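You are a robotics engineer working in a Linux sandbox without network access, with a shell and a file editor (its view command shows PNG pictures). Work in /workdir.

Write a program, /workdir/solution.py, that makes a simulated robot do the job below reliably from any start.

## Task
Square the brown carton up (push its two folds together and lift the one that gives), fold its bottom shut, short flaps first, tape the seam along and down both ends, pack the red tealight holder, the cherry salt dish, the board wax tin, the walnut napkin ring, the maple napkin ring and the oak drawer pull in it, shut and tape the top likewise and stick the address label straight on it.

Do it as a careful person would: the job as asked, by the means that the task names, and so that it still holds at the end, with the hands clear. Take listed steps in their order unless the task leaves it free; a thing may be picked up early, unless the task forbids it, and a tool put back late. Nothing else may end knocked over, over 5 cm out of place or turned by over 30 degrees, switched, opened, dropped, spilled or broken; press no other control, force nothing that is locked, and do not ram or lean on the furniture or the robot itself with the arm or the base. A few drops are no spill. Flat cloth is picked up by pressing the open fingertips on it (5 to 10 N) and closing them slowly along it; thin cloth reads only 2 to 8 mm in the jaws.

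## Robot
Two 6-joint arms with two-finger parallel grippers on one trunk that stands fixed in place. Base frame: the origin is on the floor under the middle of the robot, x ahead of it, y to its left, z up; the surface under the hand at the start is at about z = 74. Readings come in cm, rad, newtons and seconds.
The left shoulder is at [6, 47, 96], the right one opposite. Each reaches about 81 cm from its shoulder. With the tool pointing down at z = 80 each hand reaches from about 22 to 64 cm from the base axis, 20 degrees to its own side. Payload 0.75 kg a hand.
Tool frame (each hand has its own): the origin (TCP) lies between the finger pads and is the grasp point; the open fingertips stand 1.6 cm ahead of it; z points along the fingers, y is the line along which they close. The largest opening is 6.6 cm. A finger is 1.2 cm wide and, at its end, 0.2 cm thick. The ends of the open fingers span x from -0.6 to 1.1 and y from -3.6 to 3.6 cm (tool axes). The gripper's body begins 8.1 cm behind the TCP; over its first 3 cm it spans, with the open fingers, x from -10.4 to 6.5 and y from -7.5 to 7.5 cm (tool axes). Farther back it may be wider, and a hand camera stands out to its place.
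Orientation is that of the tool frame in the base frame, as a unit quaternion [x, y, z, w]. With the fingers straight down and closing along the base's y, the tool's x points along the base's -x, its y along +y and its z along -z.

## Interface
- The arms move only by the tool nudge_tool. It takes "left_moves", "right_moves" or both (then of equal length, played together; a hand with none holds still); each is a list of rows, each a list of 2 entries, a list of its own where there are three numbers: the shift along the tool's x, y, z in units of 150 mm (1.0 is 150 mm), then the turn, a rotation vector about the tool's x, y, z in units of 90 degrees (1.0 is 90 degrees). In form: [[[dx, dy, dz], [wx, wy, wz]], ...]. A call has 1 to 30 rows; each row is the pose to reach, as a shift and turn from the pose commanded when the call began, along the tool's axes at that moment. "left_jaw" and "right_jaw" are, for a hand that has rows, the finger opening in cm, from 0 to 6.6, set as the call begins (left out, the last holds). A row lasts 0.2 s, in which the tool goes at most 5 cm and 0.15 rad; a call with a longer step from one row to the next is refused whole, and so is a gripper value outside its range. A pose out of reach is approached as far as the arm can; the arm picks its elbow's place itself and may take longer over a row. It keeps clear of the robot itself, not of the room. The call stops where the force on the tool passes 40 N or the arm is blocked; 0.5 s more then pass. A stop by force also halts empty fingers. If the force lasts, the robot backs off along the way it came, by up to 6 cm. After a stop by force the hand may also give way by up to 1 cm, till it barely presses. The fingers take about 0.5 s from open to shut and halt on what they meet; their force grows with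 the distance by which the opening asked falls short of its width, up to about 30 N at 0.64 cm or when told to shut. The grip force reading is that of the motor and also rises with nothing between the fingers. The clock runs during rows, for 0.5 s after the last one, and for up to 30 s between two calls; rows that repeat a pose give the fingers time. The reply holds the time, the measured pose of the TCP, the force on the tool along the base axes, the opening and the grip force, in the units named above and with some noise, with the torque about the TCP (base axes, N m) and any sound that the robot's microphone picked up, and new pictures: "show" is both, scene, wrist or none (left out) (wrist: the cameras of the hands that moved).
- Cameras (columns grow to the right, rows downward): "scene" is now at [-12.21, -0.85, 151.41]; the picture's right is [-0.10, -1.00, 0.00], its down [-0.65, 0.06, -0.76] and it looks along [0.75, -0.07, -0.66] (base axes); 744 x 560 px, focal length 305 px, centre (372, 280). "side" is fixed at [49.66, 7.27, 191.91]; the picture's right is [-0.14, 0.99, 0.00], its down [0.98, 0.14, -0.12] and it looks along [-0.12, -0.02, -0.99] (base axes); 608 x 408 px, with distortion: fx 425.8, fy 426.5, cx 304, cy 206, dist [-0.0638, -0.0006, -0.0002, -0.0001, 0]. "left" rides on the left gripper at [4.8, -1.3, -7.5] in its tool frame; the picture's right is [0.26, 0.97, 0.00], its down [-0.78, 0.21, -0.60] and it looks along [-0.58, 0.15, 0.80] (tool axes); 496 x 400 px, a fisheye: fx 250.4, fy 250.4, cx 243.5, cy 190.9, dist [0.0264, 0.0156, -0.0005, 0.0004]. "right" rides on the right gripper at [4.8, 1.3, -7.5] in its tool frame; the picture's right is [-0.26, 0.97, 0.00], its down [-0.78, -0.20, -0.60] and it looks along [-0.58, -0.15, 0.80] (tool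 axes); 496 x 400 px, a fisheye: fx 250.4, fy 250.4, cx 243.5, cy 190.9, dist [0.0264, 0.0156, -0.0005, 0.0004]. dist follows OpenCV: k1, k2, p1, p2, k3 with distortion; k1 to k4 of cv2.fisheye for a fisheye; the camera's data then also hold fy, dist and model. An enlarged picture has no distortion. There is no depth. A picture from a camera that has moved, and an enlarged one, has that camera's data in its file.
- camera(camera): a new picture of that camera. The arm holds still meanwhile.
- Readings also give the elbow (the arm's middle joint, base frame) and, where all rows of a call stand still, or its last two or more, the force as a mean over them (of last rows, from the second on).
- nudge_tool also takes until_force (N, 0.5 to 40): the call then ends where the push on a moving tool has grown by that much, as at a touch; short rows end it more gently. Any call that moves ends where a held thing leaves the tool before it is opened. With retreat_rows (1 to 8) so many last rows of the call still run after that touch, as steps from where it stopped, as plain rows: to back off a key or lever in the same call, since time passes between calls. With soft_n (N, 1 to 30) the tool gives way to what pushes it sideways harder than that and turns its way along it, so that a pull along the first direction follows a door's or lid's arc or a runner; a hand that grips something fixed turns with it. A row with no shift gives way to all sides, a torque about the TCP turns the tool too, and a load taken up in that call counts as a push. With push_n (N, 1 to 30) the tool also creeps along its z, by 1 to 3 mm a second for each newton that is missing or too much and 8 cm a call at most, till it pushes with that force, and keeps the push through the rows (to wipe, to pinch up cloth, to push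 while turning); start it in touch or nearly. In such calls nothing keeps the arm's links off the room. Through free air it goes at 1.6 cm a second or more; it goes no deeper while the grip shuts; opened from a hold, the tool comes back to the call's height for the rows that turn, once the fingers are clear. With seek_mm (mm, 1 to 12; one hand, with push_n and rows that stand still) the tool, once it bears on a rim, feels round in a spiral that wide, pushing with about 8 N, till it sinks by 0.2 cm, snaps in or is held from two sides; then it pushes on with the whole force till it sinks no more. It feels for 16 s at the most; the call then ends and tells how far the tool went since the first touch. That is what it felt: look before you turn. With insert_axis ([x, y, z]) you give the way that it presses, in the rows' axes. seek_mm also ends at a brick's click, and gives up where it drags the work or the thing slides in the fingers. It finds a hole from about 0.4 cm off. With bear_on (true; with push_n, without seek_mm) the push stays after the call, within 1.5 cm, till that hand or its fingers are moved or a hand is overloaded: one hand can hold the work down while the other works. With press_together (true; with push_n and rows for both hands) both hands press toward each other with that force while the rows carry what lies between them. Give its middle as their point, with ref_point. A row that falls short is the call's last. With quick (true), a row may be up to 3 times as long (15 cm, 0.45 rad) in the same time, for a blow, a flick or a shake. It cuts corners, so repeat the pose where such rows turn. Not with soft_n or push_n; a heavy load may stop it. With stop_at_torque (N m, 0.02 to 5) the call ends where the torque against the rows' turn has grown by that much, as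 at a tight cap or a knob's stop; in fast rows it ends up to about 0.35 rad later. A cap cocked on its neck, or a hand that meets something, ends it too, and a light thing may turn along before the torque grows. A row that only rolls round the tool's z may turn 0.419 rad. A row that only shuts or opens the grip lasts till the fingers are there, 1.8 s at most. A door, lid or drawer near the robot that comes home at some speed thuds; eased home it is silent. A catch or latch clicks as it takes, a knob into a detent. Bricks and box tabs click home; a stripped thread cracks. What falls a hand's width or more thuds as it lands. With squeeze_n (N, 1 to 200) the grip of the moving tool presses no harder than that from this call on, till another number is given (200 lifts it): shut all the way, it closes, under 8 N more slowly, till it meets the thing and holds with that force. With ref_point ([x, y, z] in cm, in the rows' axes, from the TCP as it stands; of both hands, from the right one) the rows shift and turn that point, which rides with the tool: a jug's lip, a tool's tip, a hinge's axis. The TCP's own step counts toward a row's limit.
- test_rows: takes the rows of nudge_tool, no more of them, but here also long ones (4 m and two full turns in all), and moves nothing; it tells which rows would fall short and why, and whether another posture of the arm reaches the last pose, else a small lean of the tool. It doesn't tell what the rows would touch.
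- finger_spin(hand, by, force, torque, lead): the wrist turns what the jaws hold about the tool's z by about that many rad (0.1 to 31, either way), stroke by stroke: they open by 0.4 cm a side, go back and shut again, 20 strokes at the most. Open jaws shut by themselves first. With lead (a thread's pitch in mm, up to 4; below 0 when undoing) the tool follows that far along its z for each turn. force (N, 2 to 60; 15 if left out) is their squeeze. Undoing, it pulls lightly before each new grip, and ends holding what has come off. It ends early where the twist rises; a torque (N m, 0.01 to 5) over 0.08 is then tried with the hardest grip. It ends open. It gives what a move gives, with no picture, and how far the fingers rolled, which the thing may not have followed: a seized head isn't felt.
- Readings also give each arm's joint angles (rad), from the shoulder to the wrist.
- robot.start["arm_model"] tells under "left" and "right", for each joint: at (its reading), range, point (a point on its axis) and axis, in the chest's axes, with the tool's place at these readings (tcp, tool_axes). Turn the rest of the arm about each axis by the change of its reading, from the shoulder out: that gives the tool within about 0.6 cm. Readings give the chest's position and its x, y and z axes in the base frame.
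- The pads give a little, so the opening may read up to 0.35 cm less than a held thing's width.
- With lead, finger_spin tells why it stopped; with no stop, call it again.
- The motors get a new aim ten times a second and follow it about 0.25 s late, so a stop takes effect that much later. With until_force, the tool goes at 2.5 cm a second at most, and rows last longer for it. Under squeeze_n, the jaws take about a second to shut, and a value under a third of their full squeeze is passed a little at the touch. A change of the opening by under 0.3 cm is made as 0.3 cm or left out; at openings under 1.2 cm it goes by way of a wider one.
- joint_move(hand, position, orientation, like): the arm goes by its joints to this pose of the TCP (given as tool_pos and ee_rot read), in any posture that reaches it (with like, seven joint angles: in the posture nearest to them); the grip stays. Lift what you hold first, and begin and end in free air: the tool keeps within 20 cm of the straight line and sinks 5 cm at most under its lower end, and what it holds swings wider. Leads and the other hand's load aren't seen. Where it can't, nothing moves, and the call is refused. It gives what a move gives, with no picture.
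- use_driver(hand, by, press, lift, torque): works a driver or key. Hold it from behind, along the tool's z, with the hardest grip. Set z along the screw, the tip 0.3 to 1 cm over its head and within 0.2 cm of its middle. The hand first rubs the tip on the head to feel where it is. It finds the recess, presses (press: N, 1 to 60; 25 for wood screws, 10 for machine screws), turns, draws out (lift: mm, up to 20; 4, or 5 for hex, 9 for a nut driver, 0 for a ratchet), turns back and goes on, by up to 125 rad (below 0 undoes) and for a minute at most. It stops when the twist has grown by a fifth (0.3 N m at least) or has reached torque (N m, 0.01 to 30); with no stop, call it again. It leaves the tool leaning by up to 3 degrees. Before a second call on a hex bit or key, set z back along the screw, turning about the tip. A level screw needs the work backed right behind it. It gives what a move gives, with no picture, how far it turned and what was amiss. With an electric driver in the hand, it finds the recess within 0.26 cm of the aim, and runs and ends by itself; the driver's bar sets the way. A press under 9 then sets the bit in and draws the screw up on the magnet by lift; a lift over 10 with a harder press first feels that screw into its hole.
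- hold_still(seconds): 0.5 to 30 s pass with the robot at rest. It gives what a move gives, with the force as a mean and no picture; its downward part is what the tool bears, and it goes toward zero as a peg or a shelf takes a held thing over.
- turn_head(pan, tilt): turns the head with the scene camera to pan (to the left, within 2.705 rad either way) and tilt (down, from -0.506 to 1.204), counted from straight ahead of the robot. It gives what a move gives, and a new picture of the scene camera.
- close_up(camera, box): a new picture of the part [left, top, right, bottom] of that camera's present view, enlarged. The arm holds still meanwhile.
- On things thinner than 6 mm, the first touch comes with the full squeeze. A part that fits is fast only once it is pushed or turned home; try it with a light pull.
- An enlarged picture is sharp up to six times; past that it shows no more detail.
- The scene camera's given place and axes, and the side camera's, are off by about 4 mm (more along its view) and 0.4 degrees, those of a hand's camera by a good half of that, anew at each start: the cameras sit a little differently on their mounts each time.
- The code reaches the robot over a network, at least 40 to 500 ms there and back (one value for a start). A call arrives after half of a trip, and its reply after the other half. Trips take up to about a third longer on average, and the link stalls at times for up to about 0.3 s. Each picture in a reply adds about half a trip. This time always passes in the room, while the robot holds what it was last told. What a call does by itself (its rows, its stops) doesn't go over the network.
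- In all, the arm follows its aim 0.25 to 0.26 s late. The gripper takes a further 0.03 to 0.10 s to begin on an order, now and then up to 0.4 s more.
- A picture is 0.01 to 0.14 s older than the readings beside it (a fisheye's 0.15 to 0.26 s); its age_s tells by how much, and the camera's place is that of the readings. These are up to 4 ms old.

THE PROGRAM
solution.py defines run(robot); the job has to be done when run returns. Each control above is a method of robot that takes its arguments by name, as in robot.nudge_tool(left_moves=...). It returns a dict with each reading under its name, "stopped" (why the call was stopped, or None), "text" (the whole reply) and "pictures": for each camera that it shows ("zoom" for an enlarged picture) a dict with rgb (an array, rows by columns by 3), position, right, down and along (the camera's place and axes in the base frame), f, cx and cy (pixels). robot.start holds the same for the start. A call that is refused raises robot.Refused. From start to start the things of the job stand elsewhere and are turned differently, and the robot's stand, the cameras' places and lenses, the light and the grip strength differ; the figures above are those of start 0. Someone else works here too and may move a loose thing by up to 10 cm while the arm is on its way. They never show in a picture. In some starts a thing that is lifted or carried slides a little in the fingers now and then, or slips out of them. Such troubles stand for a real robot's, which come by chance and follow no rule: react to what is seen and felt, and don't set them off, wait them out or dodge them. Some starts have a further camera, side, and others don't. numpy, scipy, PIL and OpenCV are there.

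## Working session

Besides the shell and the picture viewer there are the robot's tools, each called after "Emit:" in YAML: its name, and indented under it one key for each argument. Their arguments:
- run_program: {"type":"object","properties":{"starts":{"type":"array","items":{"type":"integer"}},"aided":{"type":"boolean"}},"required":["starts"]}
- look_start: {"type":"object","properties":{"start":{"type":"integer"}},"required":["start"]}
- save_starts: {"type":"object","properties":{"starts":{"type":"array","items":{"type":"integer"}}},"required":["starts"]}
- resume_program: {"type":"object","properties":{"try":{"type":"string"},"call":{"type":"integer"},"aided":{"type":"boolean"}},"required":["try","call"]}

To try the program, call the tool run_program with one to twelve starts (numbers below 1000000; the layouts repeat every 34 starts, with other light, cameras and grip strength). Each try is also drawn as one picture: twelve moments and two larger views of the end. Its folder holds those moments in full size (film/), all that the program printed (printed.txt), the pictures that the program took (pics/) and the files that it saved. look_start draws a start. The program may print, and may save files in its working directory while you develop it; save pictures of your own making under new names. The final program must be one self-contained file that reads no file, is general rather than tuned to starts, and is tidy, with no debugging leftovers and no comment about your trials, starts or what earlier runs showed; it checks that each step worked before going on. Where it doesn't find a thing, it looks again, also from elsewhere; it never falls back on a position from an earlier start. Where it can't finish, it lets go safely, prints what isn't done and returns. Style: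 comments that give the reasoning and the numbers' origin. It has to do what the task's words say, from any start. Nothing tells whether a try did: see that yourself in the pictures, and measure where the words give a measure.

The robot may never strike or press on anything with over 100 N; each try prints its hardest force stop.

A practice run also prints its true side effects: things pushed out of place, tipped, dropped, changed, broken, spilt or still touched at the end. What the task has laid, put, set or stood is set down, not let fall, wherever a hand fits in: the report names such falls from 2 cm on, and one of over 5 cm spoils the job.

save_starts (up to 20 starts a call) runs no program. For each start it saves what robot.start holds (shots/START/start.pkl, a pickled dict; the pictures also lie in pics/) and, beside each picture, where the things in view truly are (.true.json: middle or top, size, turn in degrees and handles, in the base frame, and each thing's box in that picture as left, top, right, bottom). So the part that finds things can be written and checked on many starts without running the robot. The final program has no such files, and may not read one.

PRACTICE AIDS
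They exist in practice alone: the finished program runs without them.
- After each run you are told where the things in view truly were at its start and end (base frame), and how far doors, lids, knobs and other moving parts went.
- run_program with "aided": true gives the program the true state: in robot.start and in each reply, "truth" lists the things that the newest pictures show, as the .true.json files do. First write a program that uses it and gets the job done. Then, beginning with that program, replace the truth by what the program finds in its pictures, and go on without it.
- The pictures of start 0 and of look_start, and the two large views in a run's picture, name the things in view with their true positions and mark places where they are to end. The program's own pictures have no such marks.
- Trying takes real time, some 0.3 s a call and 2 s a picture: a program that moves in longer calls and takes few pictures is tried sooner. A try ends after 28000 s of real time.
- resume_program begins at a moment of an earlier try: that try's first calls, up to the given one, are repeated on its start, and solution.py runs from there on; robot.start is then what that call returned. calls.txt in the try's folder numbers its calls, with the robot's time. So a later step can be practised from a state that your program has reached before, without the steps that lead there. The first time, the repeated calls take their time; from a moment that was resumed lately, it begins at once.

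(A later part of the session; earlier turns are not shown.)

```bash
cd /workdir/dev/p; cat f_turn.py g_fold.py h_tape.py
```

```text
# ---------------------------------------------------------------------------------------------
# Turning the carton: first onto its top flaps, later over onto its taped bottom
# ---------------------------------------------------------------------------------------------

ON_FLAPS, UPRIGHT = HEIGHT / 2 + FLAP, HEIGHT / 2 + CARD / 2  # heights of the tube's middle


def flanks(middle, yaw, roll, tilt=0, gap=0, force=0, load=NONE):
    """Both hands level against the long walls. At roll 0 their fingers are side by side."""
    e = heading(yaw)
    n = left_of(e)
    return [tip_at(middle + side * n * (WIDTH / 2 + CARD + gap),
                   turn(e, side * tilt) @ turn(n, -roll) @ frame_zx(-side * n, -Z),
                   side * force * n + load) for side in (1, -1)]


class Turning(Step):
    SQUEEZE = 10  # lifts the carton by friction and doesn't dent it
    # Where the upright carton is held: so high and with the hands so tilted that they stay over the
    # deck and the neighbours, and still flat enough for the tips to grip.
    HIGH_UP, TILT = 9.2, 12

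    def free_place(self, along=None, pull=0.15):
        """Where the carton can stand: x, y, yaw. With along, the hands hold it that far from its middle.

        The right arm can take the gun down both end walls, and the left one reaches all of the
        carton, only near (36, 0) with the seam at -30 degrees. The pull says how much that counts.
        """
        bench = self.bench
        spots = np.array(list(itertools.product(np.arange(35.5, 42), np.arange(-7.0, 7), [0])))
        points = rectangle(-11.4, 11.4, -8.4, 8.4, 0.5).mean(axis=1)[::2]
        if along is not None:
            points = np.concatenate([points] + [
                p + hand_points(4.5) @ R.T for gap in (0, 2)
                for p, R, _ in flanks(vec(along, 0, self.HIGH_UP), 0, 0, self.TILT, gap)])
        options = []
        for yaw in range(-36, -11, 3):
            room = np.minimum(bench.room(placed(points, 0, 0, yaw) + spots[:, None]),
                              spots[:, 0] - bench.front - 6)
            merit = np.minimum(room, 1.5) - pull * (np.hypot(spots[:, 0] - 36, spots[:, 1]) + abs(yaw + 30) / 3)
            options += [(m, r, x, y, yaw) for m, r, (x, y, _) in zip(merit, room, spots)]
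        log('free place', np.round(max(options), 1))
        return list(max(options)[2:])

    def stand_on_top_flaps(self):
        """The left hand takes the lying carton by its uppermost bottom flap and hangs it upright."""
        body, left, lying = self.body, self.left, self.carton
        standing = Carton(self.free_place() + [lying.corner] + [0] * 8, ON_FLAPS)
        along = HEIGHT / 2 + 5.2  # from the wall's middle to the grip, 3 cm in from the flap's edge
        grip = lying.panels()[2].mean(axis=0) - along * lying.n
        hang = standing.panels()[2].mean(axis=0) + along * Z
        # The hand comes from the left, where its arm is, and tilted, to keep its rail off the deck.
        flat = frame_zy(turn(Z, -30) @ lying.n, Z)
        R = turn(lying.e, -12) @ flat
        hung = (np.column_stack([standing.e, -Z, standing.n]) @
                np.column_stack([lying.e, lying.n, Z]).T @ flat)
        back = grip - 7 * R[:, 2]
        self.fly(left, (back + 14 * Z, R), left_jaw=5)
        body.go(left, [(back + 2 * Z, R), (back, R), (grip + 0.2 * Z, R)], step=2)
        body.jaws(left, 0, rows=5, squeeze_n=200)
        log_hand(self, 'gripped', left)
        left.load = [(-1.0 * Z, vec(0, 0, 9))]
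        body.go(left, (grip + 14 * Z, R), step=1.5)
        body.go(left, [(hang + 7 * Z, hung), (hang + 2 * Z, hung)], step=2, twist=0.1)
        left.load = []
        body.go(left, (hang - 0.2 * Z, hung, 1.5 * Z), step=0.6)
        log_hand(self, 'down', left)
        body.jaws(left, 4)
        clear = hang - 6 * hung[:, 2]
        body.go(left, [(clear, hung), (clear + 3 * Z + 10 * standing.n, hung)], step=2)
        self.bench.retire(left)
        self.bench.carton = standing
        self.bench.see_carton(shape=[3])

    def quarter_turn(self, grip, yaw, extent, goal, goal_yaw, tilt):
        """Takes the carton between both hands, rolls it toward the robot and sets it down.

        The extent is how far the carton reaches from the grip: back, ahead and down. It stays
        just clear of the table all the way.
        """
        back, ahead, down = extent
        self.hands([flanks(grip, yaw, -90, gap=gap) for gap in (2, 0)], step=1.2)
        self.hands([flanks(grip, yaw, -90, force=self.SQUEEZE)], hold=1)
        log_hand(self, 'squeezed', self.left, self.right)
        poses = []
        for share in np.linspace(0, 1, 10):
            roll = rad(90 * share)
            middle = level(grip + (goal - grip) * share) + (TABLE + 2 + back * np.sin(roll) + down * np.cos(roll)) * Z
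            poses.append(flanks(middle, yaw + (goal_yaw - yaw) * share, 90 * share - 90,
                                tilt * share ** 2, force=self.SQUEEZE))
        self.hands(poses, step=1.5, twist=0.09)
        self.hands([flanks(goal - 0.2 * Z, goal_yaw, 0, tilt, force=self.SQUEEZE, load=Z)], step=0.6)
        log_hand(self, 'set down', self.left, self.right)
        self.hands([flanks(goal, goal_yaw, 0, tilt, gap) for gap in (0, 2)], step=1)

    def turn_over(self):
        """Two quarter turns, with a rest on the end wall between them: the wrists can't roll more."""
        carton = self.carton
        height, along = self.HIGH_UP, -2.5  # on its end, the carton is held well over its neighbours
        x, y, yaw = self.free_place(along, pull=0.02)
        half = LENGTH / 2 + CARD
        grip = carton.top - 4 * Z - along * carton.e
        above = flanks(grip + 9 * Z, carton.yaw, -90, 0, 4)
        self.body.swing(self.right, (above[1][0] - 12 * carton.n + 4 * Z, above[1][1]), like=self.right.FLIPPED)
        self.reach(above, left_jaw=4.5, right_jaw=4.5)
        rest_yaw = -15
        rest = vec(max(x - 3, self.bench.front + 6), (y + carton.centre[1]) / 2, TABLE + half - along)
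        self.quarter_turn(grip, carton.yaw, (half - along, half + along, grip[2] - TABLE), rest, rest_yaw, 0)
        grip = rest + (height - 4) * heading(rest_yaw)
        self.hands([flanks(rest + 2.5 * Z, rest_yaw, 0, gap=2), flanks(grip + 2.5 * Z, rest_yaw, -90, gap=2)],
                   twist=0.14)
        goal = vec(x, y, TABLE + height) + along * heading(yaw)
        self.quarter_turn(grip, rest_yaw, (height, 0, half - along), goal, yaw, self.TILT)
        self.bench.carton = Carton([x, y, yaw, 180 - carton.corner] + [0] * 4 + [90] * 4, UPRIGHT)
        self.slide(self.free_place(4))
        self.bench.see_carton(shape=[4, 5, 6, 7], reach=3)

    def slide(self, place):
        """With the hands beside the upright carton: takes it beyond its middle and moves it a little."""
        def holding(carton, up=0, **how):
            grip = level(carton.centre) + 4 * carton.e + (TABLE + self.HIGH_UP + up) * Z
            return flanks(grip, carton.yaw, 0, self.TILT, **how)

        here, there = self.carton, self.carton.changed([0, 1, 2], place)
        self.hands([holding(here, gap=2), holding(here)], step=1.2)
        self.hands([holding(here, force=self.SQUEEZE)], hold=1)
        self.hands([holding(there, force=self.SQUEEZE)], step=0.7, twist=0.03)
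        self.hands([holding(there), holding(there, gap=2)], step=1)
        self.hands([holding(there, 18, gap=5)], step=2.5)
        self.bench.retire()
        self.bench.carton = there


# ---------------------------------------------------------------------------------------------
# Folding the flaps at the carton's upper end
# ---------------------------------------------------------------------------------------------

def on_flap(angle, radius, force=0):
    """A fingertip on the outer face of a flap: (inward, up) from the crease, and the flap's push."""
    along = vec(np.sin(rad(angle)), np.cos(rad(angle)))
    out = vec(-along[1], along[0])
    return radius * along + CARD * out, force * out


def in_air(inward, up):
    return vec(inward, up), vec(0, 0)


class Folding(Step):
    """Opposite flaps are always pushed at once, since the carton is too light to stay put."""

    def at_short_flaps(self, spot, push, leans):
        """Left hand at the near flap, right hand at the far one, each leaning outward.

        They also lean to their own sides, from tips on the other side of the seam, so that their
        bodies pass between the long flaps.
        """
        carton, poses = self.carton, []
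        for side, lean in zip((-1, 1), leans):
            out, aside = side * carton.e, side * carton.n
            point = (carton.top + (LENGTH / 2 + CARD / 2 - spot[0]) * out + 2.5 * aside
                     + (spot[1] - 0.6) * Z)
            poses.append(tip_at(point, frame_zx(leaning((-aside, 15), (out, lean)), -aside),
                                push[1] * Z - push[0] * out))
        return poses

    def at_long_flaps(self, spot, push, lean):
        """Each hand at the long flap on its side, leaning outward, with its block outside."""
        carton, poses = self.carton, []
        for out, block_side in ((carton.n, carton.n), (-carton.n, 0.6 * carton.e - carton.n)):
            point = carton.top + (WIDTH / 2 + CARD / 2 - spot[0]) * out + (spot[1] - 0.2) * Z
            poses.append(tip_at(point, frame_zx(leaning((out, lean)), -block_side),
                                push[1] * Z - push[0] * out))
        return poses

    def aside(self, poses, by, up):
        return [(pose[0] + side * by * self.carton.n + up * Z, pose[1]) for pose, side in zip(poses, (1, -1))]

    def spread_long_flaps(self):
        """Bends the long flaps out and down, which makes room for the hand that packs."""
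        self.reach(self.at_long_flaps(*in_air(-2, 16), 15), left_jaw=0, right_jaw=0)
        self.hands([self.at_long_flaps(*in_air(2.5, up), 12) for up in (10.5, 6.3)], step=2)
        self.hands([self.at_long_flaps(*in_air(*spot), 10)
                    for spot in ((-2, 6.3), (-5, 4.5), (-6.5, 2), (-6.5, 0.3))], step=1)
        self.body.wait(3)
        self.hands([self.at_long_flaps(*in_air(*spot), 12) for spot in ((-5, 4), (-3, 9), (-6, 15))], step=2)
        self.bench.retire()
        self.bench.carton = self.carton.changed([4, 6], -45)
        self.bench.see_carton(shape=[4, 5, 6, 7])

    def fold_short_flaps(self):
        """A crease springs back by up to 60 degrees, so the flaps go well into the carton."""
        start = in_air(-2.8 + min(0, 6.3 * np.sin(rad(self.carton.flaps[SHORT].min()))), 6.3)
        poses = self.at_short_flaps(*start, (15, -8))
        self.reach(self.aside(poses, 16, 7), left_jaw=0, right_jaw=0)
        self.hands([self.aside(poses, 4, 2.5), poses], step=2.5)
        for angle, radius, force, leans in ((-3, 6.3, 0, (15, -8)), (10, 6.3, 8, (15, -3)),
                                            (35, 6.3, 7, (16, 5)), (65, 6.2, 7, (18, 12)),
                                            (90, 5.6, 7, (18, 14)), (115, 5, 6, (10, 9)),
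                                            (138, 4.6, 6, (3, 3)), (149, 4.4, 7, (0, 0))):
            self.hands([self.at_short_flaps(*on_flap(angle, radius, force), leans)], step=1)
            log_flaps(self, f'short {angle}')
        self.body.wait(4)
        self.hands([self.at_short_flaps(*in_air(*spot), leans) for spot, leans in (
            ((3.5, -1), (5, 3)), ((3, 5), (10, 3)), ((3, 9.5), (15, -8)))], step=1.5)
        self.hands([self.aside([arm.aim for arm in self.body.arms], by, up) for by, up in ((5, 2.5), (13, 6))])
        log_shot(self, 'short free', None, self.carton.panels(), 2)
        log_flaps(self, 'short free')

    def fold_long_flaps(self):
        first = min(self.carton.flaps[LONG].min(), 0)
        outside = on_flap(first, 6.5)[0] + vec(-3.2, 0)
        self.reach(self.at_long_flaps(*in_air(outside[0] - 1, 16), 32))
        self.hands([self.at_long_flaps(*in_air(*outside), 32)], step=2.5)
        for angle, force in ((first, 0), (first + 12, 4), (max(first + 30, 0), 7), (35, 8), (60, 8), (80, 8), (91, 10)):
            self.hands([self.at_long_flaps(*on_flap(angle, 6.4, force), 32)], step=1)
            log_flaps(self, f'long {angle:.0f}')
        self.body.wait(6)
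        self.hands([self.at_long_flaps(*in_air(*spot), 30) for spot in ((4.5, 4), (2, 8), (-4, 13))], step=2)

    def hold_shut(self):
        """The open left hand comes down astride the seam before the long flaps have sprung back far."""
        carton, body = self.carton, self.body
        R = frame_zy(-Z + 0.15 * carton.e, carton.n)
        spot = carton.top - 4 * carton.e
        self.bench.retire(self.right)
        self.fly(self.left, tip_at(spot + 9 * Z, R), left_jaw=6.6)
        log_flaps(self, 'above')
        body.go(self.left, [tip_at(spot + 4.5 * Z, R), tip_at(spot + 0.5 * Z, R, 6 * Z), tip_at(spot, R, 15 * Z)],
                step=1)
        log_shot(self, 'held', None, self.carton.panels(), 2); log_flaps(self, 'held'); log_hand(self, 'held', self.left)
        self.bench.carton = carton.changed([3, 4, 5, 6, 7], 90)

    def shut(self):
        self.fold_short_flaps()
        self.fold_long_flaps()
        self.hold_shut()


# ---------------------------------------------------------------------------------------------
# Taping
# ---------------------------------------------------------------------------------------------

def gun_axes(pitch, e):
    """The gun's own x, y and z when it stands over a line along e, its head down by the pitch."""
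    x = e * np.cos(rad(pitch)) - Z * np.sin(rad(pitch))
    y = e * np.sin(rad(pitch)) + Z * np.cos(rad(pitch))
    return np.column_stack([x, y, np.cross(x, y)])


class Taping(Step):
    # In the gun's frame (see make_gun): the roller's middle, the grip close behind the head, where
    # the weight twists it least, and the middle of the gun's 0.42 kg.
    ROLLER, GRIP, WEIGHT = vec(10.6, -6, 2.9), vec(-9.1, -2.6, 2.3), vec(-1.9, -1, 2.4)
    # Fingers across the handle, slanted toward the head so that the wrist can follow all pitches.
    HELD = frame_zy(vec(np.sin(rad(30)), 0, -np.cos(rad(30))), -Y)
    SAG = 0.6  # the gun's weight tilts it in the jaws, which takes the roller this far to the left
    GIVE = 0.095  # N m that the pads take for each degree that the gun twists between them
    HULL = np.concatenate([lathed((5.3, 0.5), (5.3, 5.3)), lathed((1.22, 0.3), (1.22, 5.4)) + level(ROLLER),
                           block((-7, -5.4, 0), (0.6, 2, 0)), block((10, -6.6, 0), (10.9, -5.4, 0))])

    def __init__(self, bench):
        super().__init__(bench)
        self.held, self.grip = self.HELD, self.GRIP
        self.way_up = []

    def holding(self, roller, axes, force=NONE):
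        """The hand's pose for a place of the roller, the gun's axes and a push on the roller."""
        lever = axes @ (self.ROLLER - self.grip)
        twist = np.cross(lever, force) @ axes[:, 2] / 100 / self.GIVE
        return roller - lever, turn(axes[:, 2], -twist) @ axes @ self.held, force

    def take_gun(self):
        """Lifted flat, the gun would swing in the jaws; so its head stays down till it stands."""
        body, right, gun = self.body, self.right, self.bench.gun
        seen = None
        while seen is None or np.abs(gun.place - seen).max() > 1.5:
            seen = gun.place
            self.fly(right, (gun.at(self.GRIP) + 14 * Z, about_z(rad(seen[2])) @ self.HELD), right_jaw=5)
            self.bench.spot(gun)
        lying, roller = about_z(rad(gun.place[2])), gun.at(self.ROLLER)
        pose = self.holding(roller, lying)
        body.go(right, [raised(pose, 8), raised(pose, 4.5)], step=1.5)
        log_shot(self, 'gun', right, gun.at(gun.solid), 3)
        body.go(right, pose, step=1.5)
        body.jaws(right, 0, rows=6, squeeze_n=200)
        log_hand(self, 'gun gripped', right)
        if body.opening(right) < 1.5:
            raise Trouble("the fingers missed the gun's handle")
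        right.load = [(-0.42 * 9.81 * Z, self.HELD.T @ (self.WEIGHT - self.GRIP))]
        right.push_at = self.HELD.T @ (self.ROLLER - self.GRIP)
        swing = spin_of(gun_axes(65, lying[:, 0]) @ lying.T)
        self.way_up = [pose]
        for share in np.linspace(0.1, 1, 10):
            axes = spin(swing * share) @ lying
            height = np.interp(share, [0, 0.2, 0.5, 1], [0, 0.6, 0.8, 8]) - ((self.HULL - self.ROLLER) @ axes[2]).min()
            self.way_up.append(self.holding(level(roller) + (TABLE + height) * Z, axes))
        body.go(right, self.way_up, step=1.5, twist=0.07)
        log_gun(self, 'stands')

    def return_gun(self):
        body, right = self.body, self.right
        body.go(right, [raised(self.way_up[-1], 6), self.way_up[-1]], step=2, twist=0.07)
        body.go(right, self.way_up[::-1], step=1.5, twist=0.07)
        right.load, right.push_at = [], TIP
        body.jaws(right, 5)
        self.rise(14, right)

    def inspect(self):
        carton = self.carton
        far = carton.top + LENGTH / 2 * carton.e - 3 * Z
        pose = far + 6 * carton.e - 3 * carton.n + 6 * Z, frame_zx(-0.9 * Z + 0.4 * carton.n, carton.e)
        self.fly(self.right, (pose[0] - 10 * carton.n + 4 * Z, pose[1]), right_jaw=6.6)
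        self.body.go(self.right, pose)
        log_shot(self, 'far leg', self.right, far, 6)
        self.body.shift(self.right, 4 * Z - 10 * carton.n)
        self.bench.retire(self.right)
        self.bench.see_carton()

    def roll(self, *spots, step=0.7, twist=0.05):
        """Takes the roller through spots: along the seam, up from the top, pitch, push along, push up."""
        carton = self.carton
        self.body.heard = []
        self.body.go(self.right, [
            self.holding(carton.top + along * carton.e - self.SAG * carton.n + up * Z, gun_axes(pitch, carton.e),
                         push_along * carton.e + push_up * Z)
            for along, up, pitch, push_along, push_up in spots], step=step, twist=twist)
        log_gun(self, str(spots[-1]))

    def hold_aside(self):
        """The left hand leaves the seam to the gun and presses near the long wall instead."""
        carton, body = self.carton, self.body
        p, R, _ = self.left.aim
        body.go(self.left, [(p + 1.5 * Z, R), (p + 5 * Z - carton.e + 2 * carton.n, R),
                            (p + 6 * Z + 10 * carton.n, R)], step=2)
        R = frame_zx(leaning((carton.n, 38)), -carton.n)
        spot = carton.top + 6.5 * carton.n
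        self.fly(self.left, tip_at(spot + 5 * Z + 2.5 * carton.n, R), left_jaw=0)
        body.go(self.left, [tip_at(spot + 1.5 * Z, R), tip_at(spot + 0.2 * Z, R, 18 * Z)], step=1)

    def lay_strip(self):
        """Up the far wall, along the seam and down the near wall, with the roller lifted at the edges."""
        carton, body = self.carton, self.body
        wall, top = LENGTH / 2 + CARD + 1.25, 1.35  # the roller's middle when it touches them
        body.go(self.right, [self.holding(carton.top + along * carton.e + aside * carton.n + 4 * Z,
                                          gun_axes(pitch, carton.e))
                             for along, aside, pitch in ((16, -16, 75), (17, 0, 85))], step=2.5, twist=0.06)
        log_shot(self, 'gun in hand', None, self.right.aim[0] + self.right.aim[1] @ self.right.push_at + 8 * Z, 14)
        self.roll((wall + 1.5, -2.6, 92, 0, 0), step=2)
        self.roll((wall, -2.6, 103, 0, 0))
        self.roll((wall, -2.6, 103, 7, 0))
        self.roll((wall, -1.3, 103, 7, 0))
        self.roll((wall, -1.3, 100, 0, 0), (wall + 0.5, 0.5, 97, 0, 0), (wall - 0.5, 2.6, 95, 0, 0), (8.3, 2.6, 90, 0, 0))
        self.roll((8.3, top, 90, 0, 8))
        self.roll((6.5, top, 88, 0, 8))
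        self.hold_aside()
        self.roll((0, top, 82, 0, 8))
        self.roll((-8.5, top, 72, 0, 8))
        self.roll((-8.5, top, 72, 0, 0), (-9, 2.6, 68, 0, 0), (-14, 2.3, 50, 0, 0))
        self.roll((-14, -1.3, 35, 0, 0), (-wall, -1.3, 35, 0, 0))
        self.roll((-wall, -1.3, 35, -6, 0))
        self.roll((-wall, -4.8, 35, -6, 0), step=0.4)
        # Drawn 10 cm away from where it last stuck, the tape parts at the blade.
        self.roll((-wall, -4.7, 35, 0, 0), (-wall - 2, -4, 45, 0, 0))
        self.roll((-16, 0, 65, 0, 0), (-16, 7, 75, 0, 0), step=2, twist=0.08)
        body.go(self.right, self.holding(carton.top - 12 * carton.e - 20 * carton.n + 8 * Z,
                                         gun_axes(70, carton.e)), step=2)
        log_gun(self, 'away')

    def run(self):
        """Tapes the flaps that the left hand holds shut."""
        self.take_gun()
        self.lay_strip()
        self.rise(3, self.left)
        self.body.shift(self.left, 11 * Z + 6 * self.carton.n)
        self.bench.retire(self.left)
        self.return_gun()
        self.inspect()
```

```bash
cd /workdir/dev/p; cat i_pack.py j_label.py k_job.py dev.py; cat mk; cat ../LL
```

```text
# ---------------------------------------------------------------------------------------------
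# Packing
# ---------------------------------------------------------------------------------------------

class Packing(Step):
    # Two rows of three, along and across the carton, in the order of make_goods: the wide wares
    # go into the row on the left hand's side.
    SLOTS = [(-6, 2.9), (0, 2.9), (6, 2.9), (-6, -2.9), (0, -2.9), (6, -2.9)]
    GRIP = 1.9  # height over a ware's foot at which the pads take it

    @staticmethod
    def hand_axes(e, along, roll, share=1.0):
        """Fingers that close across e. They lean away from the nearer end wall, and so does the block."""
        side, lean = (-1, 18) if along > 3 else (1, 18) if along < -3 else (1, -12)
        return turn(e, roll) @ turn(left_of(e), side * lean * share) @ frame_zx(-Z, -side * e)

    @staticmethod
    def gripping(point, R):
        return point - 0.7 * R[:, 2], R

    def grasp(self, ware, along, waiting):
        """The hand's axes at a ware: with room for both fingers, and little roll on to its slot."""
        point = ware.at((BOARD + self.GRIP) * Z)
        others = [thing for thing in waiting if thing is not ware]
        options = []
        for yaw in ware.place[2] + np.arange(0, 360, ware.period or 10):
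            R = self.hand_axes(heading(yaw), along, 0)
            ease = min(self.left.ease(*raised(self.gripping(point, R), by)) for by in (0, 14))
            fingers = self.gripping(point, R)[0] + hand_points(6.6)[:12] @ R.T
            fingers = np.concatenate([fingers, 2 * point - fingers + 2 * (fingers[:, 2:] - point[2]) * Z])
            room = min([thing.distance(fingers).min() for thing in others] + [1.2])
            options.append((room + min(ease, 15) / 3 - 0.003 * abs(wrap(yaw - self.carton.yaw)), yaw))
        return point, self.hand_axes(heading(max(options)[1]), along, 0)

    def pick(self, ware, along, waiting):
        """Tells whether the ware is in the hand and lifted."""
        body, left = self.body, self.left
        seen = None
        while seen is None or np.abs(ware.place - seen)[:2].max() > 1:
            seen = ware.place
            self.fly(left, raised(self.gripping(*self.grasp(ware, along, waiting)), 14), left_jaw=6.6)
            self.bench.spot(ware)
        pose = self.gripping(*self.grasp(ware, along, waiting))
        body.go(left, [raised(pose, 8), raised(pose, 3.7)], step=2.5)
        log_shot(self, 'ware ' + ware.name, left, ware.points(), 3)
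        body.go(left, pose, step=1)
        body.jaws(left, 0, rows=6, squeeze_n=20)
        log_hand(self, ware.name, left)
        # The pads give, so the opening reads up to 0.35 cm less than the ware's width.
        if abs(body.opening(left) + 0.2 - np.ptp(ware.solid[:, 0])) > 0.5:
            body.jaws(left, 6.6)
            body.go(left, raised(pose, 14), step=2)
            return False
        body.go(left, raised(pose, 18), step=3)
        return True

    def put(self, ware, along, across):
        body, left, carton = self.body, self.left, self.carton
        width, roll = body.opening(left), 18 * np.sign(across)  # the roll keeps the rail off the long wall
        R = self.hand_axes(carton.e, along, roll)
        slot = level(carton.centre + along * carton.e + across * carton.n)
        slot[2] = TABLE + CARD * (2 if along else 1.2) + self.GRIP + 0.45 * width * np.sin(rad(18)) + 0.1
        above = level(carton.centre + 0.6 * along * carton.e + 0.5 * across * carton.n) + (TABLE + 21.5) * Z
        above = self.gripping(above, self.hand_axes(carton.e, along, -8, 0.5))
        self.fly(left, above)
        pose = self.gripping(slot, R)
        body.go(left, [raised(pose, 9), raised(pose, 2)], step=2)
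        body.go(left, pose, step=0.7)
        log_hand(self, 'in', left)
        body.jaws(left, min(6.6, width + 0.8))
        body.go(left, [raised(pose, 9), above], step=2)
        log_shot(self, 'packed ' + ware.name, left, slot, 6)
        log_goods(self)

    def run(self):
        waiting = list(self.bench.goods)
        for ware, (along, across) in zip(self.bench.goods, self.SLOTS):
            if not any(self.pick(ware, along, waiting) for _ in range(4)):
                raise Trouble(f"the {ware.name} couldn't be picked up")
            self.put(ware, along, across)
            waiting.remove(ware)
        self.bench.retire(self.left)
        self.bench.see_carton(shape=[4, 5, 6, 7])


# ---------------------------------------------------------------------------------------------
# The label
# ---------------------------------------------------------------------------------------------

class Labelling(Step):
    NIP = vec(-3.6, 0, 7.5)  # 1.4 cm in from the end that overhangs the feeder's peel bar

    def __init__(self, bench):
        super().__init__(bench)
        self.slant = None  # of the fingers to the label's length

    def nipping(self, way, tilt):
        """One finger over the other, for a label that points along a way and is tilted down."""
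        ahead = turn(Z, self.slant) @ way
        return turn(left_of(way), tilt) @ frame_zx(ahead, -left_of(ahead))

    def take(self):
        body, right, label = self.body, self.right, self.bench.label
        self.bench.spot(label)
        # The slant keeps the wrist off the wall beside the feeder, and within reach at the carton.
        self.slant = min(-15, -wrap(label.place[2]))
        way, spot = heading(label.place[2]), label.at(self.NIP)
        R = self.nipping(way, 30)
        body.swing(right, tip_at(spot - 4 * way + 12 * Z, R), like=right.FLIPPED)
        body.go(right, [tip_at(spot - 4 * way + 2 * Z, R), tip_at(spot - 3 * way + 0.3 * Z, R)], step=2, right_jaw=2.6)
        log_shot(self, 'label near', None, label.points(), 3)
        body.go(right, tip_at(spot, R), step=1)
        body.jaws(right, 0, rows=6, squeeze_n=200)
        log_label(self, 'nipped')
        body.go(right, [tip_at(spot - back * way + up * Z, R)
                        for back, up in ((1, 0.5), (3, 1.5), (5.5, 4), (6.5, 9), (4, 14))], step=0.7)
        log_label(self, 'peeled')

    def stick(self):
        """Lays the label on the right long flap, free end first, and presses it on bit by bit."""
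        body, left, right, carton = self.body, self.left, self.right, self.carton
        way, middle = -carton.e, carton.top - 4.1 * carton.n + 0.1 * Z
        R, pressing = self.nipping(way, 35), frame_zx(leaning((carton.n, 38)), -carton.n)

        def press(along):
            spot = middle + along * way
            body.go(left, [tip_at(spot + 2 * Z, pressing), tip_at(spot + Z, pressing),
                           tip_at(spot, pressing, 8 * Z)], step=1)

        def release():
            body.go(left, (left.aim[0] + 2 * Z, pressing), step=1)

        beside = tip_at(middle - 1.5 * way + 16 * Z - 18 * carton.n, R)
        body.swing(right, beside, like=max(right.postures(*beside[:2]), key=lambda q: q[4]))
        body.go(right, tip_at(middle - 1.5 * way + 11 * Z, R), step=3, twist=0.1)
        log_shot(self, 'label above', None, body.tip(right) + 4 * way, 7)
        log_label(self, 'above')
        body.go(right, [tip_at(middle + along * way + up * Z, R) for along, up in (
            (-1.5, 7), (-1.8, 5.5), (-2.6, 3.5), (-3.3, 1.8), (-3.5, 1.2))], step=1)
        log_label(self, 'laid')
        self.fly(left, tip_at(middle + 3 * way + 7 * Z + 2 * carton.n, pressing), left_jaw=0)
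        press(3.5)
        release()
        press(1)
        body.jaws(right, 0.8, rows=5)
        body.go(right, [tip_at(middle - 6 * way + 1.5 * Z, R), tip_at(middle - 7 * way + 6 * Z, R)], step=0.7)
        body.shift(right, 6 * Z - 8 * carton.n)
        self.bench.retire(right)
        for along in (-1.5, -4):
            release()
            press(along)
        release()
        body.shift(left, 12 * Z + 12 * carton.n)
        self.bench.retire(left)
        log_shot(self, 'label stuck', None, middle, 10)
        log_label(self, 'stuck')

    def run(self):
        self.take()
        self.stick()


def steps(bench):
    turning, folding = Turning(bench), Folding(bench)
    return [('square', Squaring(bench).run), ('stand', turning.stand_on_top_flaps), ('shut1', folding.shut),
            ('tape1', Taping(bench).run), ('over', turning.turn_over), ('spread', folding.spread_long_flaps),
            ('pack', Packing(bench).run), ('shut2', folding.shut), ('tape2', Taping(bench).run),
            ('label', Labelling(bench).run)]


# ================================ development only ================================
import pickle, glob, time, os
from PIL import Image
np.set_printoptions(precision=2, suppress=True, linewidth=200)
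def log(*a):
    with open('log.txt', 'a') as f: print(*a, file=f)
class Dev:
    n = 0; seen = {}; truth = {}; body = None
_call = Body.call
def call(self, control, **k):
    Dev.body = self
    r = _call(self, control, **k); Dev.n += 1
    if r.get('truth'): Dev.truth = {t['name']: t for t in r['truth']}; Dev.seen.update(Dev.truth)
    if r.get('stopped'): log(f'  [{Dev.n}] stopped:', r['stopped'][:160])
    for l in r['text'].splitlines():
        if 'out of reach' in l: log(f'  [{Dev.n}]', l[:200])
    if r.get('pictures'):
        with open('pics.pkl', 'ab') as f:
            pickle.dump(dict(n=Dev.n, reading={k: v for k, v in self.reading.items() if k not in ('pictures', 'text', 'truth', 'arm_model')}, truth=dict(Dev.seen), now=list(Dev.truth)), f)
    return r
Body.call = call
def st(tag='', hands='lr', tr=None):
    b = Dev.body; f = lambda v: ','.join(f'{x:.1f}' for x in v); o = f'[{Dev.n}] {tag}'
    for arm in b.arms:
        if arm.name[0] in hands: o += f' | {arm.name[0]} tip={f(b.tip(arm))} e={f(b.lag(arm))} F={",".join("%.0f" % x for x in b.reading[arm.name + "_force"])} w={b.opening(arm)}'
    log(o + (' | ' + trs(tr) if tr else ''))
def trs(keys='all'):
    o = []
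    for n, t in Dev.truth.items():
        if n == 'brown carton': o.insert(0, f'C {t["centre"]} yaw {t["yaw"]:.0f} tilt {t["tilt"]}')
        elif 'now' in t: o.append(''.join(w[0] for w in n[13:].replace(" flap", "").replace("bottom", "B").replace("top", "T").split()) + f'={t["now"]:.0f}')
    return ' '.join(sorted(x for x in o if keys == 'all' or x[0] == 'C' or x[:2] in keys.split()))
def save(job, tag):
    st0 = job.body.start; job.body.start = {k: v for k, v in st0.items() if k != 'arm_model'}
    rb = job.body.robot; rd = job.body.reading; job.body.robot = None; job.body.reading = {k: v for k, v in rd.items() if k not in ('pictures', 'arm_model')}
    def flat(o, memo={}): return o
    import copyreg, io
    class P(pickle.Pickler):
        def reducer_override(s, o):
            if type(o).__name__ in CLASSES and not isinstance(o, type): return (eval, (f"__import__('types').SimpleNamespace(cls_='{type(o).__name__}')",), o.__dict__)
            return NotImplemented
    with open(f'ck_{tag}.pkl', 'wb') as f: P(f).dump((job, Dev.n, Dev.seen))
    job.body.robot = rb; job.body.reading = rd; log(f'== {tag} at call {Dev.n}')
CLASSES = ('Body', 'Arm', 'Bench', 'Carton', 'Thing', 'FingerShot', 'View')
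def revive(o, memo):
    if id(o) in memo: return memo[id(o)]
    if hasattr(o, 'cls_'):
        n = memo[id(o)] = object.__new__(globals()[o.cls_]); n.__dict__.update({k: revive(v, memo) for k, v in o.__dict__.items() if k != 'cls_'}); return n
    if type(o) in (list, tuple): return type(o)(revive(v, memo) for v in o)
    if type(o) is dict: return {k: revive(v, memo) for k, v in o.items()}
    return o
def restore(robot, run, tag):
    """run: glob of run folders; the checkpoint whose truth is nearest to robot.start's is taken"""
    now = {t['name']: t for t in robot.start.get('truth') or []}; best = []
    for f in sorted(glob.glob(f'/workdir/runs/{run}*/ck_{tag}.pkl')):
        raw, n, seen = pickle.load(open(f, 'rb')); rd = raw.body.reading
        d = sum(np.abs(np.subtract(t['centre'], seen[k]['centre'])).sum() for k, t in now.items() if k in seen and 'centre' in t)
        d += sum(np.abs(np.subtract(rd[k], robot.start[k])).sum() for k in ('left_tool_pos', 'right_tool_pos') if k in robot.start)
        best.append((round(d, 1), -len(best), f, raw, n, seen))
    d, _, f, raw, Dev.n, Dev.seen = min(best, key=lambda b: b[:2]); log('restored', f, d)
    Dev.start = int(f.split('start')[-1].split('/')[0].split('_')[0])
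    job = revive(raw, {}); job.body.robot = robot; Dev.body = job.body
    return job
_plan = Body.plan
def plan(self, ways, *a):
    rows = _plan(self, ways, *a); Dev.rows = [{arm.name: r[arm] for arm in r} for r in rows]; return rows
Body.plan = plan
_move = Body.move
def move(self, *a, **k):
    try: _move(self, *a, **k)
    finally:
        with open('moves.pkl', 'ab') as f:
            pickle.dump(dict(n=Dev.n, rows=getattr(Dev, 'rows', None), hold=k.get('hold', 0), tag=getattr(Dev, 'tag', ''), zero={a.name: a.errors for a in self.arms}, load={a.name: a.load for a in self.arms},
                             reading={k: v for k, v in self.reading.items() if k not in ('pictures', 'text', 'truth', 'arm_model')}), f)
Body.move = move
def ctruth():
    t = Dev.seen['brown carton']; return vec(*t['centre'][:2], t['yaw'])
def log_seen(c):
    t = Dev.seen.get('brown carton', {}); log(f'  [{Dev.n}] seen', c.state[:4].round(1), c.state[4:8].round(), f'fit {c.fit:.2f}', trs())
def log_fold(job, tag):
    l, r = job.corners(); t = Dev.seen['brown carton']
    log(f'  [{Dev.n}] {tag}: h {l[2]-74:.2f},{r[2]-74:.2f} span {np.linalg.norm(r-l):.2f}', f"lw {Dev.seen['brown carton left wall']['now']:.0f}/{t['tilt']:.0f} yaw {t['yaw']:.0f}")

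def cpose():
    """true carton: tube middle, e, n (standing only)"""
    c = Dev.seen['brown carton']; a = rad(c['yaw']); u = vec(np.cos(a), np.sin(a), 0); e = u if u[0] > 0 else -u
    b = Dev.truth.get('brown carton back wall')
    if b is not None and 'brown carton' in Dev.truth: m = (vec(*c['centre']) + vec(*b['centre'])) / 2
    else: m = vec(*c['centre']) + 8.17 * left_of(u) * (1 if c['centre'][2] > 83 else -1)
    return m, e, left_of(e)
def cstr():
    m, e, n = cpose(); return f'C {m[0]:.1f},{m[1]:.1f},{m[2]-74:.1f} y{azimuth(e):.0f} t{Dev.seen["brown carton"]["tilt"]:.0f} w{Dev.seen["brown carton left wall"]["now"]:.0f}'
def fstr(end=None):
    if end is None: end = 'bottom' if Dev.seen['brown carton']['centre'][2] > 83 else 'top'
    return end[0] + ' ' + ' '.join(f'{w[0]}{Dev.truth.get(f"brown carton {w} {end} flap", {}).get("now", np.nan):.0f}' for w in ('left', 'right', 'front', 'back'))
def f1(v): return ','.join(f'{x:.1f}' for x in v)
def log_hand(step, tag, *arms):
    b = step.body
    log(f'  [{Dev.n}] {tag}:', *[f'{a.name[0]} lag {f1(b.lag(a))} w {b.opening(a)} |' for a in arms], cstr())
def log_flaps(step, tag):
    b = step.body; log(f'  [{Dev.n}] {tag}:', fstr(), '| lag', *[f1(b.lag(a)) for a in b.arms], cstr())
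def log_gun(step, tag):
    b = step.body; g = Dev.seen['red tape gun']; C = vec(*g['centre']); H = vec(*g['handles'][0]); u = unit(C - H)
    p, R = b.pose(b.right); w = unit(np.cross(u, R[:, 1])); a = turn(w, 10.25) @ u; r = C + 14 * a + 5.1 * np.cross(w, a)
    m, e, n = cpose(); top = m + 5.2 * Z; d = r - top; v = p + R @ b.right.push_at - top
    log(f'  [{Dev.n}] {tag}: roller {d@e:.1f},{d@n:.1f},{d[2]:.1f} rigid {v@e:.1f},{v@n:.1f},{v[2]:.1f} p{deg(np.arctan2(-a[2], a@e)):.0f} lean {deg(np.arcsin(a@n)):.0f} lag {f1(b.lag(b.right))} w {b.opening(b.right)}', ','.join(b.heard), fstr()[-7:], cstr()[:-7])
def log_goods(step):
    m, e, n = cpose()
    log('    ', *[f"{k.split()[-2][:4]}({d@e:.1f},{d@n:.1f},{t['foot_top_z'][0]-74:.1f})t{t['tilt']:.0f}" for w in step.bench.goods for k in [w.name] if k in Dev.seen for t in [Dev.seen[k]] for d in [vec(*t['centre']) - m] if np.linalg.norm(d) < 13], cstr())
def log_label(step, tag):
    t = Dev.seen['address label']; m, e, n = cpose(); d = vec(*t['centre']) - m - 5.2 * Z; b = step.body
    log(f'  [{Dev.n}] {tag}: label {d@e:.1f},{d@n:.1f},{d[2]:.1f} yaw {wrap(t["yaw"]-azimuth(e)-90,180):.0f} tilt {t["tilt"]} lag {f1(b.lag(b.right))} w {b.opening(b.right)}', cstr())
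def log_seen(c):
    log(f'  [{Dev.n}] seen', f1(c.state[:4]), c.state[4:8].round().astype(int), f'fit {c.fit:.2f} |', cstr(), fstr())
def drive(robot, first=None, last=None, run='*'):
    """runs the steps from `first` (restored from the checkpoint before it) to `last`"""
    import traceback
    try:
        if first is None:
            bench = Bench(Body(robot)); Dev.body = bench.body
            bench.anchor(); bench.face_table(); bench.calibrate(); bench.survey()
            d = dict(front=float(bench.front), back=float(bench.back), **{t.name: [round(float(v), 2) for v in t.place] for t in [bench.gun, bench.board, bench.label] + bench.goods})
            open('places.txt', 'w').write(repr(d)); save(bench, 'seen'); todo = steps(bench)
        else:
            names = ['seen'] + [n for n, _ in steps(Bench(Body.__new__(Body).blank()))]
            i = names.index(first); bench = restore(robot, run, names[i - 1]); todo = steps(bench)[i - 1:]
        if last == 'seen': return bench
        for name, f in todo:
            Dev.tag = name; f(); save(bench, name)
            if name == last: break
        return bench
    except Trouble as t:
        log('TROUBLE', f'[{Dev.n}]', t, [f.name for f in traceback.extract_tb(t.__traceback__)][1:5]); st('x'); log(cstr(), fstr())
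    except Exception: log(traceback.format_exc())
def blank(self): self.arms = (None, None); return self
Body.blank = blank

def log_shot(step, tag, arm, points, margin):
    v = step.bench.view(points, margin) if arm is None else step.bench.hand_view(arm, points, margin)
    with open('views.pkl', 'ab') as f:
        pickle.dump(dict(n=Dev.n, tag=tag, step=Dev.tag, rgb=v.rgb.astype(np.uint8), position=v.position, right=v.axes[0], down=v.axes[1], along=v.axes[2], f=v.f, cx=v.centre[0], cy=v.centre[1], truth=dict(Dev.seen),
                         carton=(step.carton.state, step.carton.height), places={t.name: t.place for t in step.bench.goods + [step.bench.gun, step.bench.label]}, poses=[step.body.pose(a) for a in step.body.arms]), f)
def _safe(f):
    def g(*a, **k):
        try: return f(*a, **k)
        except Exception as x: log('  logfail', f.__name__, repr(x)); return ''
    return g
for _n in [n for n in globals() if n.startswith('log_') or n in ('cstr', 'fstr', 'st')]: globals()[_n] = _safe(globals()[_n])
#!/bin/bash
cd /workdir/dev/p; cat "$@" > /workdir/solution.py; date
#!/bin/bash
# logs of all starts of run(s) $1 ; $2 = grep pattern
cd /workdir; for d in $(ls -d runs/$1_* | sort -V); do echo "#### $d"; grep -E "${2:-.}" $d/log.txt | cut -c1-${3:-200}; done
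```

```bash
cd /workdir
for s in 4 7 1; do echo "### $s"; awk '/== spread/{f=1} f' runs/078_start$s/log.txt | awk '/== pack/{g=1} {a[NR]=$0} g&&!p{p=NR} END{for(i=p-4;i<=NR&&i<p+26;i++)print a[i]}' | cut -c1-190; done
```

```text
### 4
  [268] maple napkin ring: l lag -0.1,0.1,-0.0 w 4.6 | C 36.0,-0.7,5.2 y-29 t90 w91
  [273] in: l lag -0.1,0.0,-0.1 w 4.6 | C 36.0,-0.7,5.2 y-29 t90 w91
     salt(-6.5,4.4,0.7)t0 teal(0.3,4.1,0.4)t0 wax(6.0,3.6,0.7)t0 napk(-6.0,-3.1,0.7)t0 draw(-0.2,-3.2,0.4)t0 napk(6.0,-3.1,0.7)t0 C 36.1,-0.8,5.2 y-29 t90 w91
  [279] seen 35.9,-0.7,-29.7,90.0 [-47   2 -47   1] fit 0.66 | C 36.0,-0.7,5.2 y-29 t90 w91 t lnan r0 f-48 b-49
== pack at call 279
  [282] short -3: t l3 r0 f-48 b-49 | lag -0.1,-0.1,0.1 0.4,-0.3,0.1 C 36.0,-0.7,5.2 y-29 t90 w91
  [283] short 10: t l16 r14 f-48 b-49 | lag 0.0,0.0,-0.1 -0.4,0.4,0.2 C 36.0,-0.5,5.4 y-30 t90 w91
  [284] short 35: t l39 r38 f-48 b-49 | lag -0.1,-0.1,-0.2 -0.4,-0.0,-0.3 C 36.0,-0.6,5.2 y-30 t90 w91
  [285] short 65: t l68 r68 f-48 b-49 | lag -0.3,-0.0,-0.3 -0.1,-0.1,-0.3 C 36.0,-0.6,5.2 y-30 t90 w91
  [286] short 90: t l95 r93 f-48 b-49 | lag -0.0,-0.1,-0.2 -0.4,0.0,-0.4 C 36.0,-0.6,5.2 y-30 t90 w91
  [287] short 115: t l117 r115 fnan bnan | lag 0.1,0.1,-0.0 -0.6,0.2,-0.3 C 36.0,-0.6,5.2 y-30 t90 w91
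  [288] short 138: t l139 r137 fnan bnan | lag 0.1,0.1,-0.0 -0.2,-0.1,-0.0 C 36.0,-0.6,5.2 y-30 t90 w91
  [289] short 149: t l139 r139 fnan bnan | lag 0.7,-0.1,0.3 -0.8,0.7,0.2 C 36.0,-0.5,5.2 y-30 t90 w91
  [293] short free: t l82 r82 f-48 b-49 | lag -0.1,0.0,0.1 -0.1,0.0,0.1 C 36.0,-0.5,5.2 y-31 t90 w91
  [296] long -47: t l82 r82 f-34 b-45 | lag 0.7,1.1,0.1 0.0,-0.1,0.1 C 36.1,-0.5,5.2 y-31 t90 w91
  [297] long -35: t l82 r82 f-21 b-29 | lag 0.0,-0.2,0.6 0.1,-0.1,0.2 C 35.8,-1.2,5.2 y-31 t90 w91
  [298] long 0: t l82 r82 f12 b6 | lag -0.7,-0.7,0.5 0.1,0.1,0.3 C 35.6,-1.3,5.2 y-31 t90 w91
  [299] long 35: t l83 r83 f24 b23 | lag 2.4,1.7,0.4 -0.5,-0.4,-0.3 C 36.5,0.5,5.2 y-35 t90 w90
  [300] stopped: stopped in row 3 (right hand): the force on the tool passed its limit at 40 N (the readings are from after the stop); the commanded pose is now the measured one
TROUBLE [300] stopped in row 3 (right hand): the force on the tool passed its limit at 40 N (the readings are from after the stop); the commanded pose is now the measured one ['shut', 'fold_
[300] x | l tip=42.1,5.3,89.3 e=0.0,0.0,0.0 F=4,-1,0 w=0.0 | r tip=34.2,-3.6,88.8 e=0.0,0.0,0.0 F=2,2,2 w=0.0
C 37.8,1.3,5.2 y-40 t90 w90 t l85 r85 f32 b30
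### 7
  [285] maple napkin ring: l lag -0.0,-0.2,0.0 w 4.59 | C 35.7,-1.2,5.2 y-29 t90 w90
  [290] in: l lag -0.1,0.0,0.1 w 4.59 | C 35.7,-1.2,5.2 y-29 t90 w90
     salt(-6.1,3.9,0.7)t0 teal(0.1,4.4,0.4)t0 wax(6.1,3.4,0.7)t0 napk(-6.0,-3.5,0.7)t0 draw(-0.2,-3.2,0.4)t0 napk(5.7,-3.2,0.7)t0 C 35.6,-1.2,5.2 y-29 t90 w90
  [295] seen 35.9,-0.5,-28.8,90.0 [-48   0 -47  -1] fit 0.69 | C 35.7,-1.2,5.2 y-29 t90 w90 t lnan r0 f-48 b-49
== pack at call 295
  [298] short -3: t l3 r0 f-48 b-49 | lag -0.1,0.1,0.0 0.4,-0.3,0.2 C 35.7,-1.2,5.2 y-29 t90 w90
  [299] short 10: t l15 r14 f-48 b-49 | lag 0.1,0.1,-0.1 -0.5,0.3,0.2 C 35.4,-0.9,5.4 y-29 t90 w90
  [300] short 35: t l38 r36 f-48 b-49 | lag -0.1,0.1,-0.1 -0.2,0.1,-0.1 C 35.5,-1.0,5.2 y-28 t90 w90
  [301] short 65: t l68 r67 f-48 b-49 | lag -0.1,0.1,-0.2 -0.1,-0.0,-0.2 C 35.5,-1.0,5.2 y-28 t90 w90
  [302] short 90: t l94 r92 fnan b-49 | lag 0.1,0.1,-0.1 -0.4,0.1,-0.3 C 35.5,-1.0,5.2 y-28 t90 w90
  [303] short 115: t l118 r116 fnan bnan | lag 0.1,0.2,-0.0 -0.5,0.2,-0.4 C 35.5,-1.0,5.2 y-28 t90 w90
  [304] short 138: t l139 r139 fnan bnan | lag 0.1,0.2,-0.0 -0.1,-0.0,-0.1 C 35.5,-1.0,5.2 y-29 t90 w90
  [305] short 149: t l139 r139 fnan bnan | lag 0.7,-0.1,0.5 -0.9,0.7,0.1 C 35.5,-1.0,5.2 y-29 t90 w90
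  [309] short free: t l83 r83 f-48 b-49 | lag -0.2,0.1,0.0 -0.1,0.1,0.1 C 35.5,-1.0,5.2 y-29 t90 w90
  [312] long -48: t l82 r82 f-34 b-46 | lag 0.8,0.9,0.1 0.0,-0.2,0.1 C 35.6,-1.2,5.2 y-30 t90 w90
  [313] long -36: t l82 r82 f-21 b-30 | lag -0.1,-0.1,0.5 0.0,-0.0,0.1 C 35.2,-1.6,5.2 y-30 t90 w90
  [314] long 0: t l82 r82 f12 b6 | lag -1.0,-0.5,0.3 0.1,0.1,0.3 C 35.2,-1.7,5.2 y-30 t90 w90
  [315] long 35: t l83 r83 f24 b23 | lag 2.3,1.9,0.2 -0.4,-0.5,-0.3 C 35.8,0.1,5.2 y-33 t90 w90
  [316] stopped: stopped in row 3 (right hand): the force on the tool passed its limit at 40 N (the readings are from after the stop); the commanded pose is now the measured one
TROUBLE [316] stopped in row 3 (right hand): the force on the tool passed its limit at 40 N (the readings are from after the stop); the commanded pose is now the measured one ['shut', 'fold_
[316] x | l tip=41.8,5.4,89.1 e=0.0,0.0,0.0 F=3,-2,-0 w=0.0 | r tip=34.2,-3.5,88.6 e=0.0,0.0,0.0 F=1,2,-1 w=0.0
C 36.9,1.0,5.2 y-38 t90 w90 t l86 r85 f34 b31
### 1
  [277] maple napkin ring: l lag -0.1,-0.0,0.0 w 4.48 | C 36.3,-1.0,5.2 y-30 t90 w89
  [282] in: l lag -0.2,0.1,-0.1 w 4.48 | C 36.3,-1.0,5.2 y-30 t90 w89
     salt(-6.4,4.3,0.7)t0 teal(0.2,4.1,0.4)t0 wax(6.0,3.6,0.7)t0 napk(-6.0,-3.3,0.7)t0 draw(-0.0,-3.2,0.4)t0 napk(5.8,-3.1,0.7)t0 C 36.3,-1.0,5.2 y-30 t90 w89
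  [287] seen 35.9,-0.7,-28.9,90.0 [-47  -1 -47  -1] fit 0.69 | C 36.5,-1.1,5.2 y-30 t90 w89 t lnan r-0 f-49 b-48
== pack at call 287
  [290] short -3: t l2 r-0 f-49 b-48 | lag -0.2,0.1,0.1 0.4,-0.4,0.1 C 36.5,-1.1,5.2 y-30 t90 w89
  [291] short 10: t l15 r14 f-49 b-48 | lag -0.1,0.1,-0.1 -0.5,0.5,0.4 C 36.1,-0.6,5.5 y-29 t89 w89
  [292] short 35: t l40 r35 f-49 b-48 | lag -0.0,-0.0,-0.0 -0.5,0.1,-0.2 C 36.4,-0.8,5.2 y-28 t90 w89
  [293] short 65: t l69 r66 f-49 b-48 | lag -0.0,0.0,-0.1 -0.3,0.0,-0.3 C 36.4,-0.8,5.2 y-28 t90 w89
  [294] short 90: t l94 r92 fnan b-48 | lag 0.1,0.0,-0.1 -0.6,0.2,-0.3 C 36.4,-0.8,5.2 y-28 t90 w89
  [295] short 115: t l116 r117 fnan bnan | lag 0.1,0.1,-0.0 -0.5,0.1,-0.2 C 36.4,-0.8,5.2 y-28 t90 w89
  [296] short 138: t l139 r139 fnan bnan | lag 0.1,0.0,0.1 -0.1,-0.0,-0.1 C 36.4,-0.8,5.2 y-28 t90 w89
  [297] short 149: t l139 r139 fnan bnan | lag 0.7,-0.2,0.5 -0.9,0.7,0.1 C 36.4,-0.8,5.2 y-29 t90 w89
  [301] short free: t l82 r82 f-49 b-48 | lag -0.3,0.0,0.1 0.0,0.1,0.1 C 36.2,-0.8,5.2 y-30 t90 w89
  [304] long -47: t l82 r82 f-35 b-45 | lag 0.8,0.9,0.1 0.0,-0.2,0.1 C 36.2,-1.0,5.2 y-31 t90 w89
  [305] long -35: t l82 r82 f-21 b-28 | lag -0.1,-0.2,0.6 0.1,-0.0,0.2 C 35.8,-1.4,5.2 y-30 t90 w89
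  [306] long 0: t l82 r82 f12 b8 | lag -1.0,-0.7,0.5 0.1,0.1,0.3 C 35.8,-1.5,5.2 y-30 t90 w89
  [307] long 35: t l83 r83 f25 b25 | lag 1.9,1.6,0.4 -0.0,-0.5,0.3 C 36.8,-0.1,5.2 y-32 t90 w89
  [308] long 60: t l88 r88 f58 b59 | lag 0.3,0.4,-0.1 -0.1,-0.2,-0.2 C 36.2,-0.4,5.2 y-30 t90 w89
  [309] long 80: t l89 r89 f80 b80 | lag 0.3,0.4,-0.1 -0.1,-0.2,-0.2 C 36.2,-0.4,5.2 y-30 t90 w89
  [310] long 91: t l90 r90 f90 b90 | lag 0.3,0.4,0.0 -0.1,-0.2,0.0 C 36.2,-0.4,5.2 y-30 t90 w89
  [314] above: t l87 r87 f52 b52 | lag -0.0,-0.1,0.2 -0.2,-0.1,-0.1 C 36.2,-0.4,5.2 y-30 t90 w90
  [316] held: t l90 r90 f90 b90 | lag -0.1,-0.0,0.1 -0.2,-0.1,-0.1 C 36.2,-0.4,5.2 y-30 t90 w90
  [316] held: l lag -0.1,-0.0,0.1 w 6.55 | C 36.2,-0.4,5.2 y-30 t90 w90
== shut2 at call 316
  [323] gun gripped: r lag 0.2,0.1,0.0 w 2.17 | C 36.2,-0.4,5.2 y-30 t90 w90
  [325] stands: roller 38.1,-13.5,-0.6 rigid 38.8,-14.8,-1.0 p71 lean 17 lag 0.1,-0.0,0.2 w 2.17 snap f90 b90 C 36.2,-0.4,5.2 y-30 
  [328] (14.1, -2.6, 92, 0, 0): roller 14.3,1.0,-2.4 rigid 13.8,-0.9,-2.8 p93 lean 6 lag -0.1,-0.1,-0.3 w 2.17  f90 b90 C 36.2,-0.4,5.2 y-30 
  [329] (12.6, -2.6, 103, 0, 0): roller 12.8,1.1,-2.0 rigid 12.3,-0.7,-2.4 p104 lean 6 lag -0.0,0.0,0.0 w 2.17  f90 b90 C 36.2,-0.4,5.2 y-30 
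  [330] (12.6, -2.6, 103, 7, 0): roller 12.6,1.2,-1.5 rigid 9.1,-0.6,0.1 p106 lean 6 lag 0.4,-0.4,0.4 w 2.45 rip f90 b90 C 36.2,-0.4,5.2 y-30 
```

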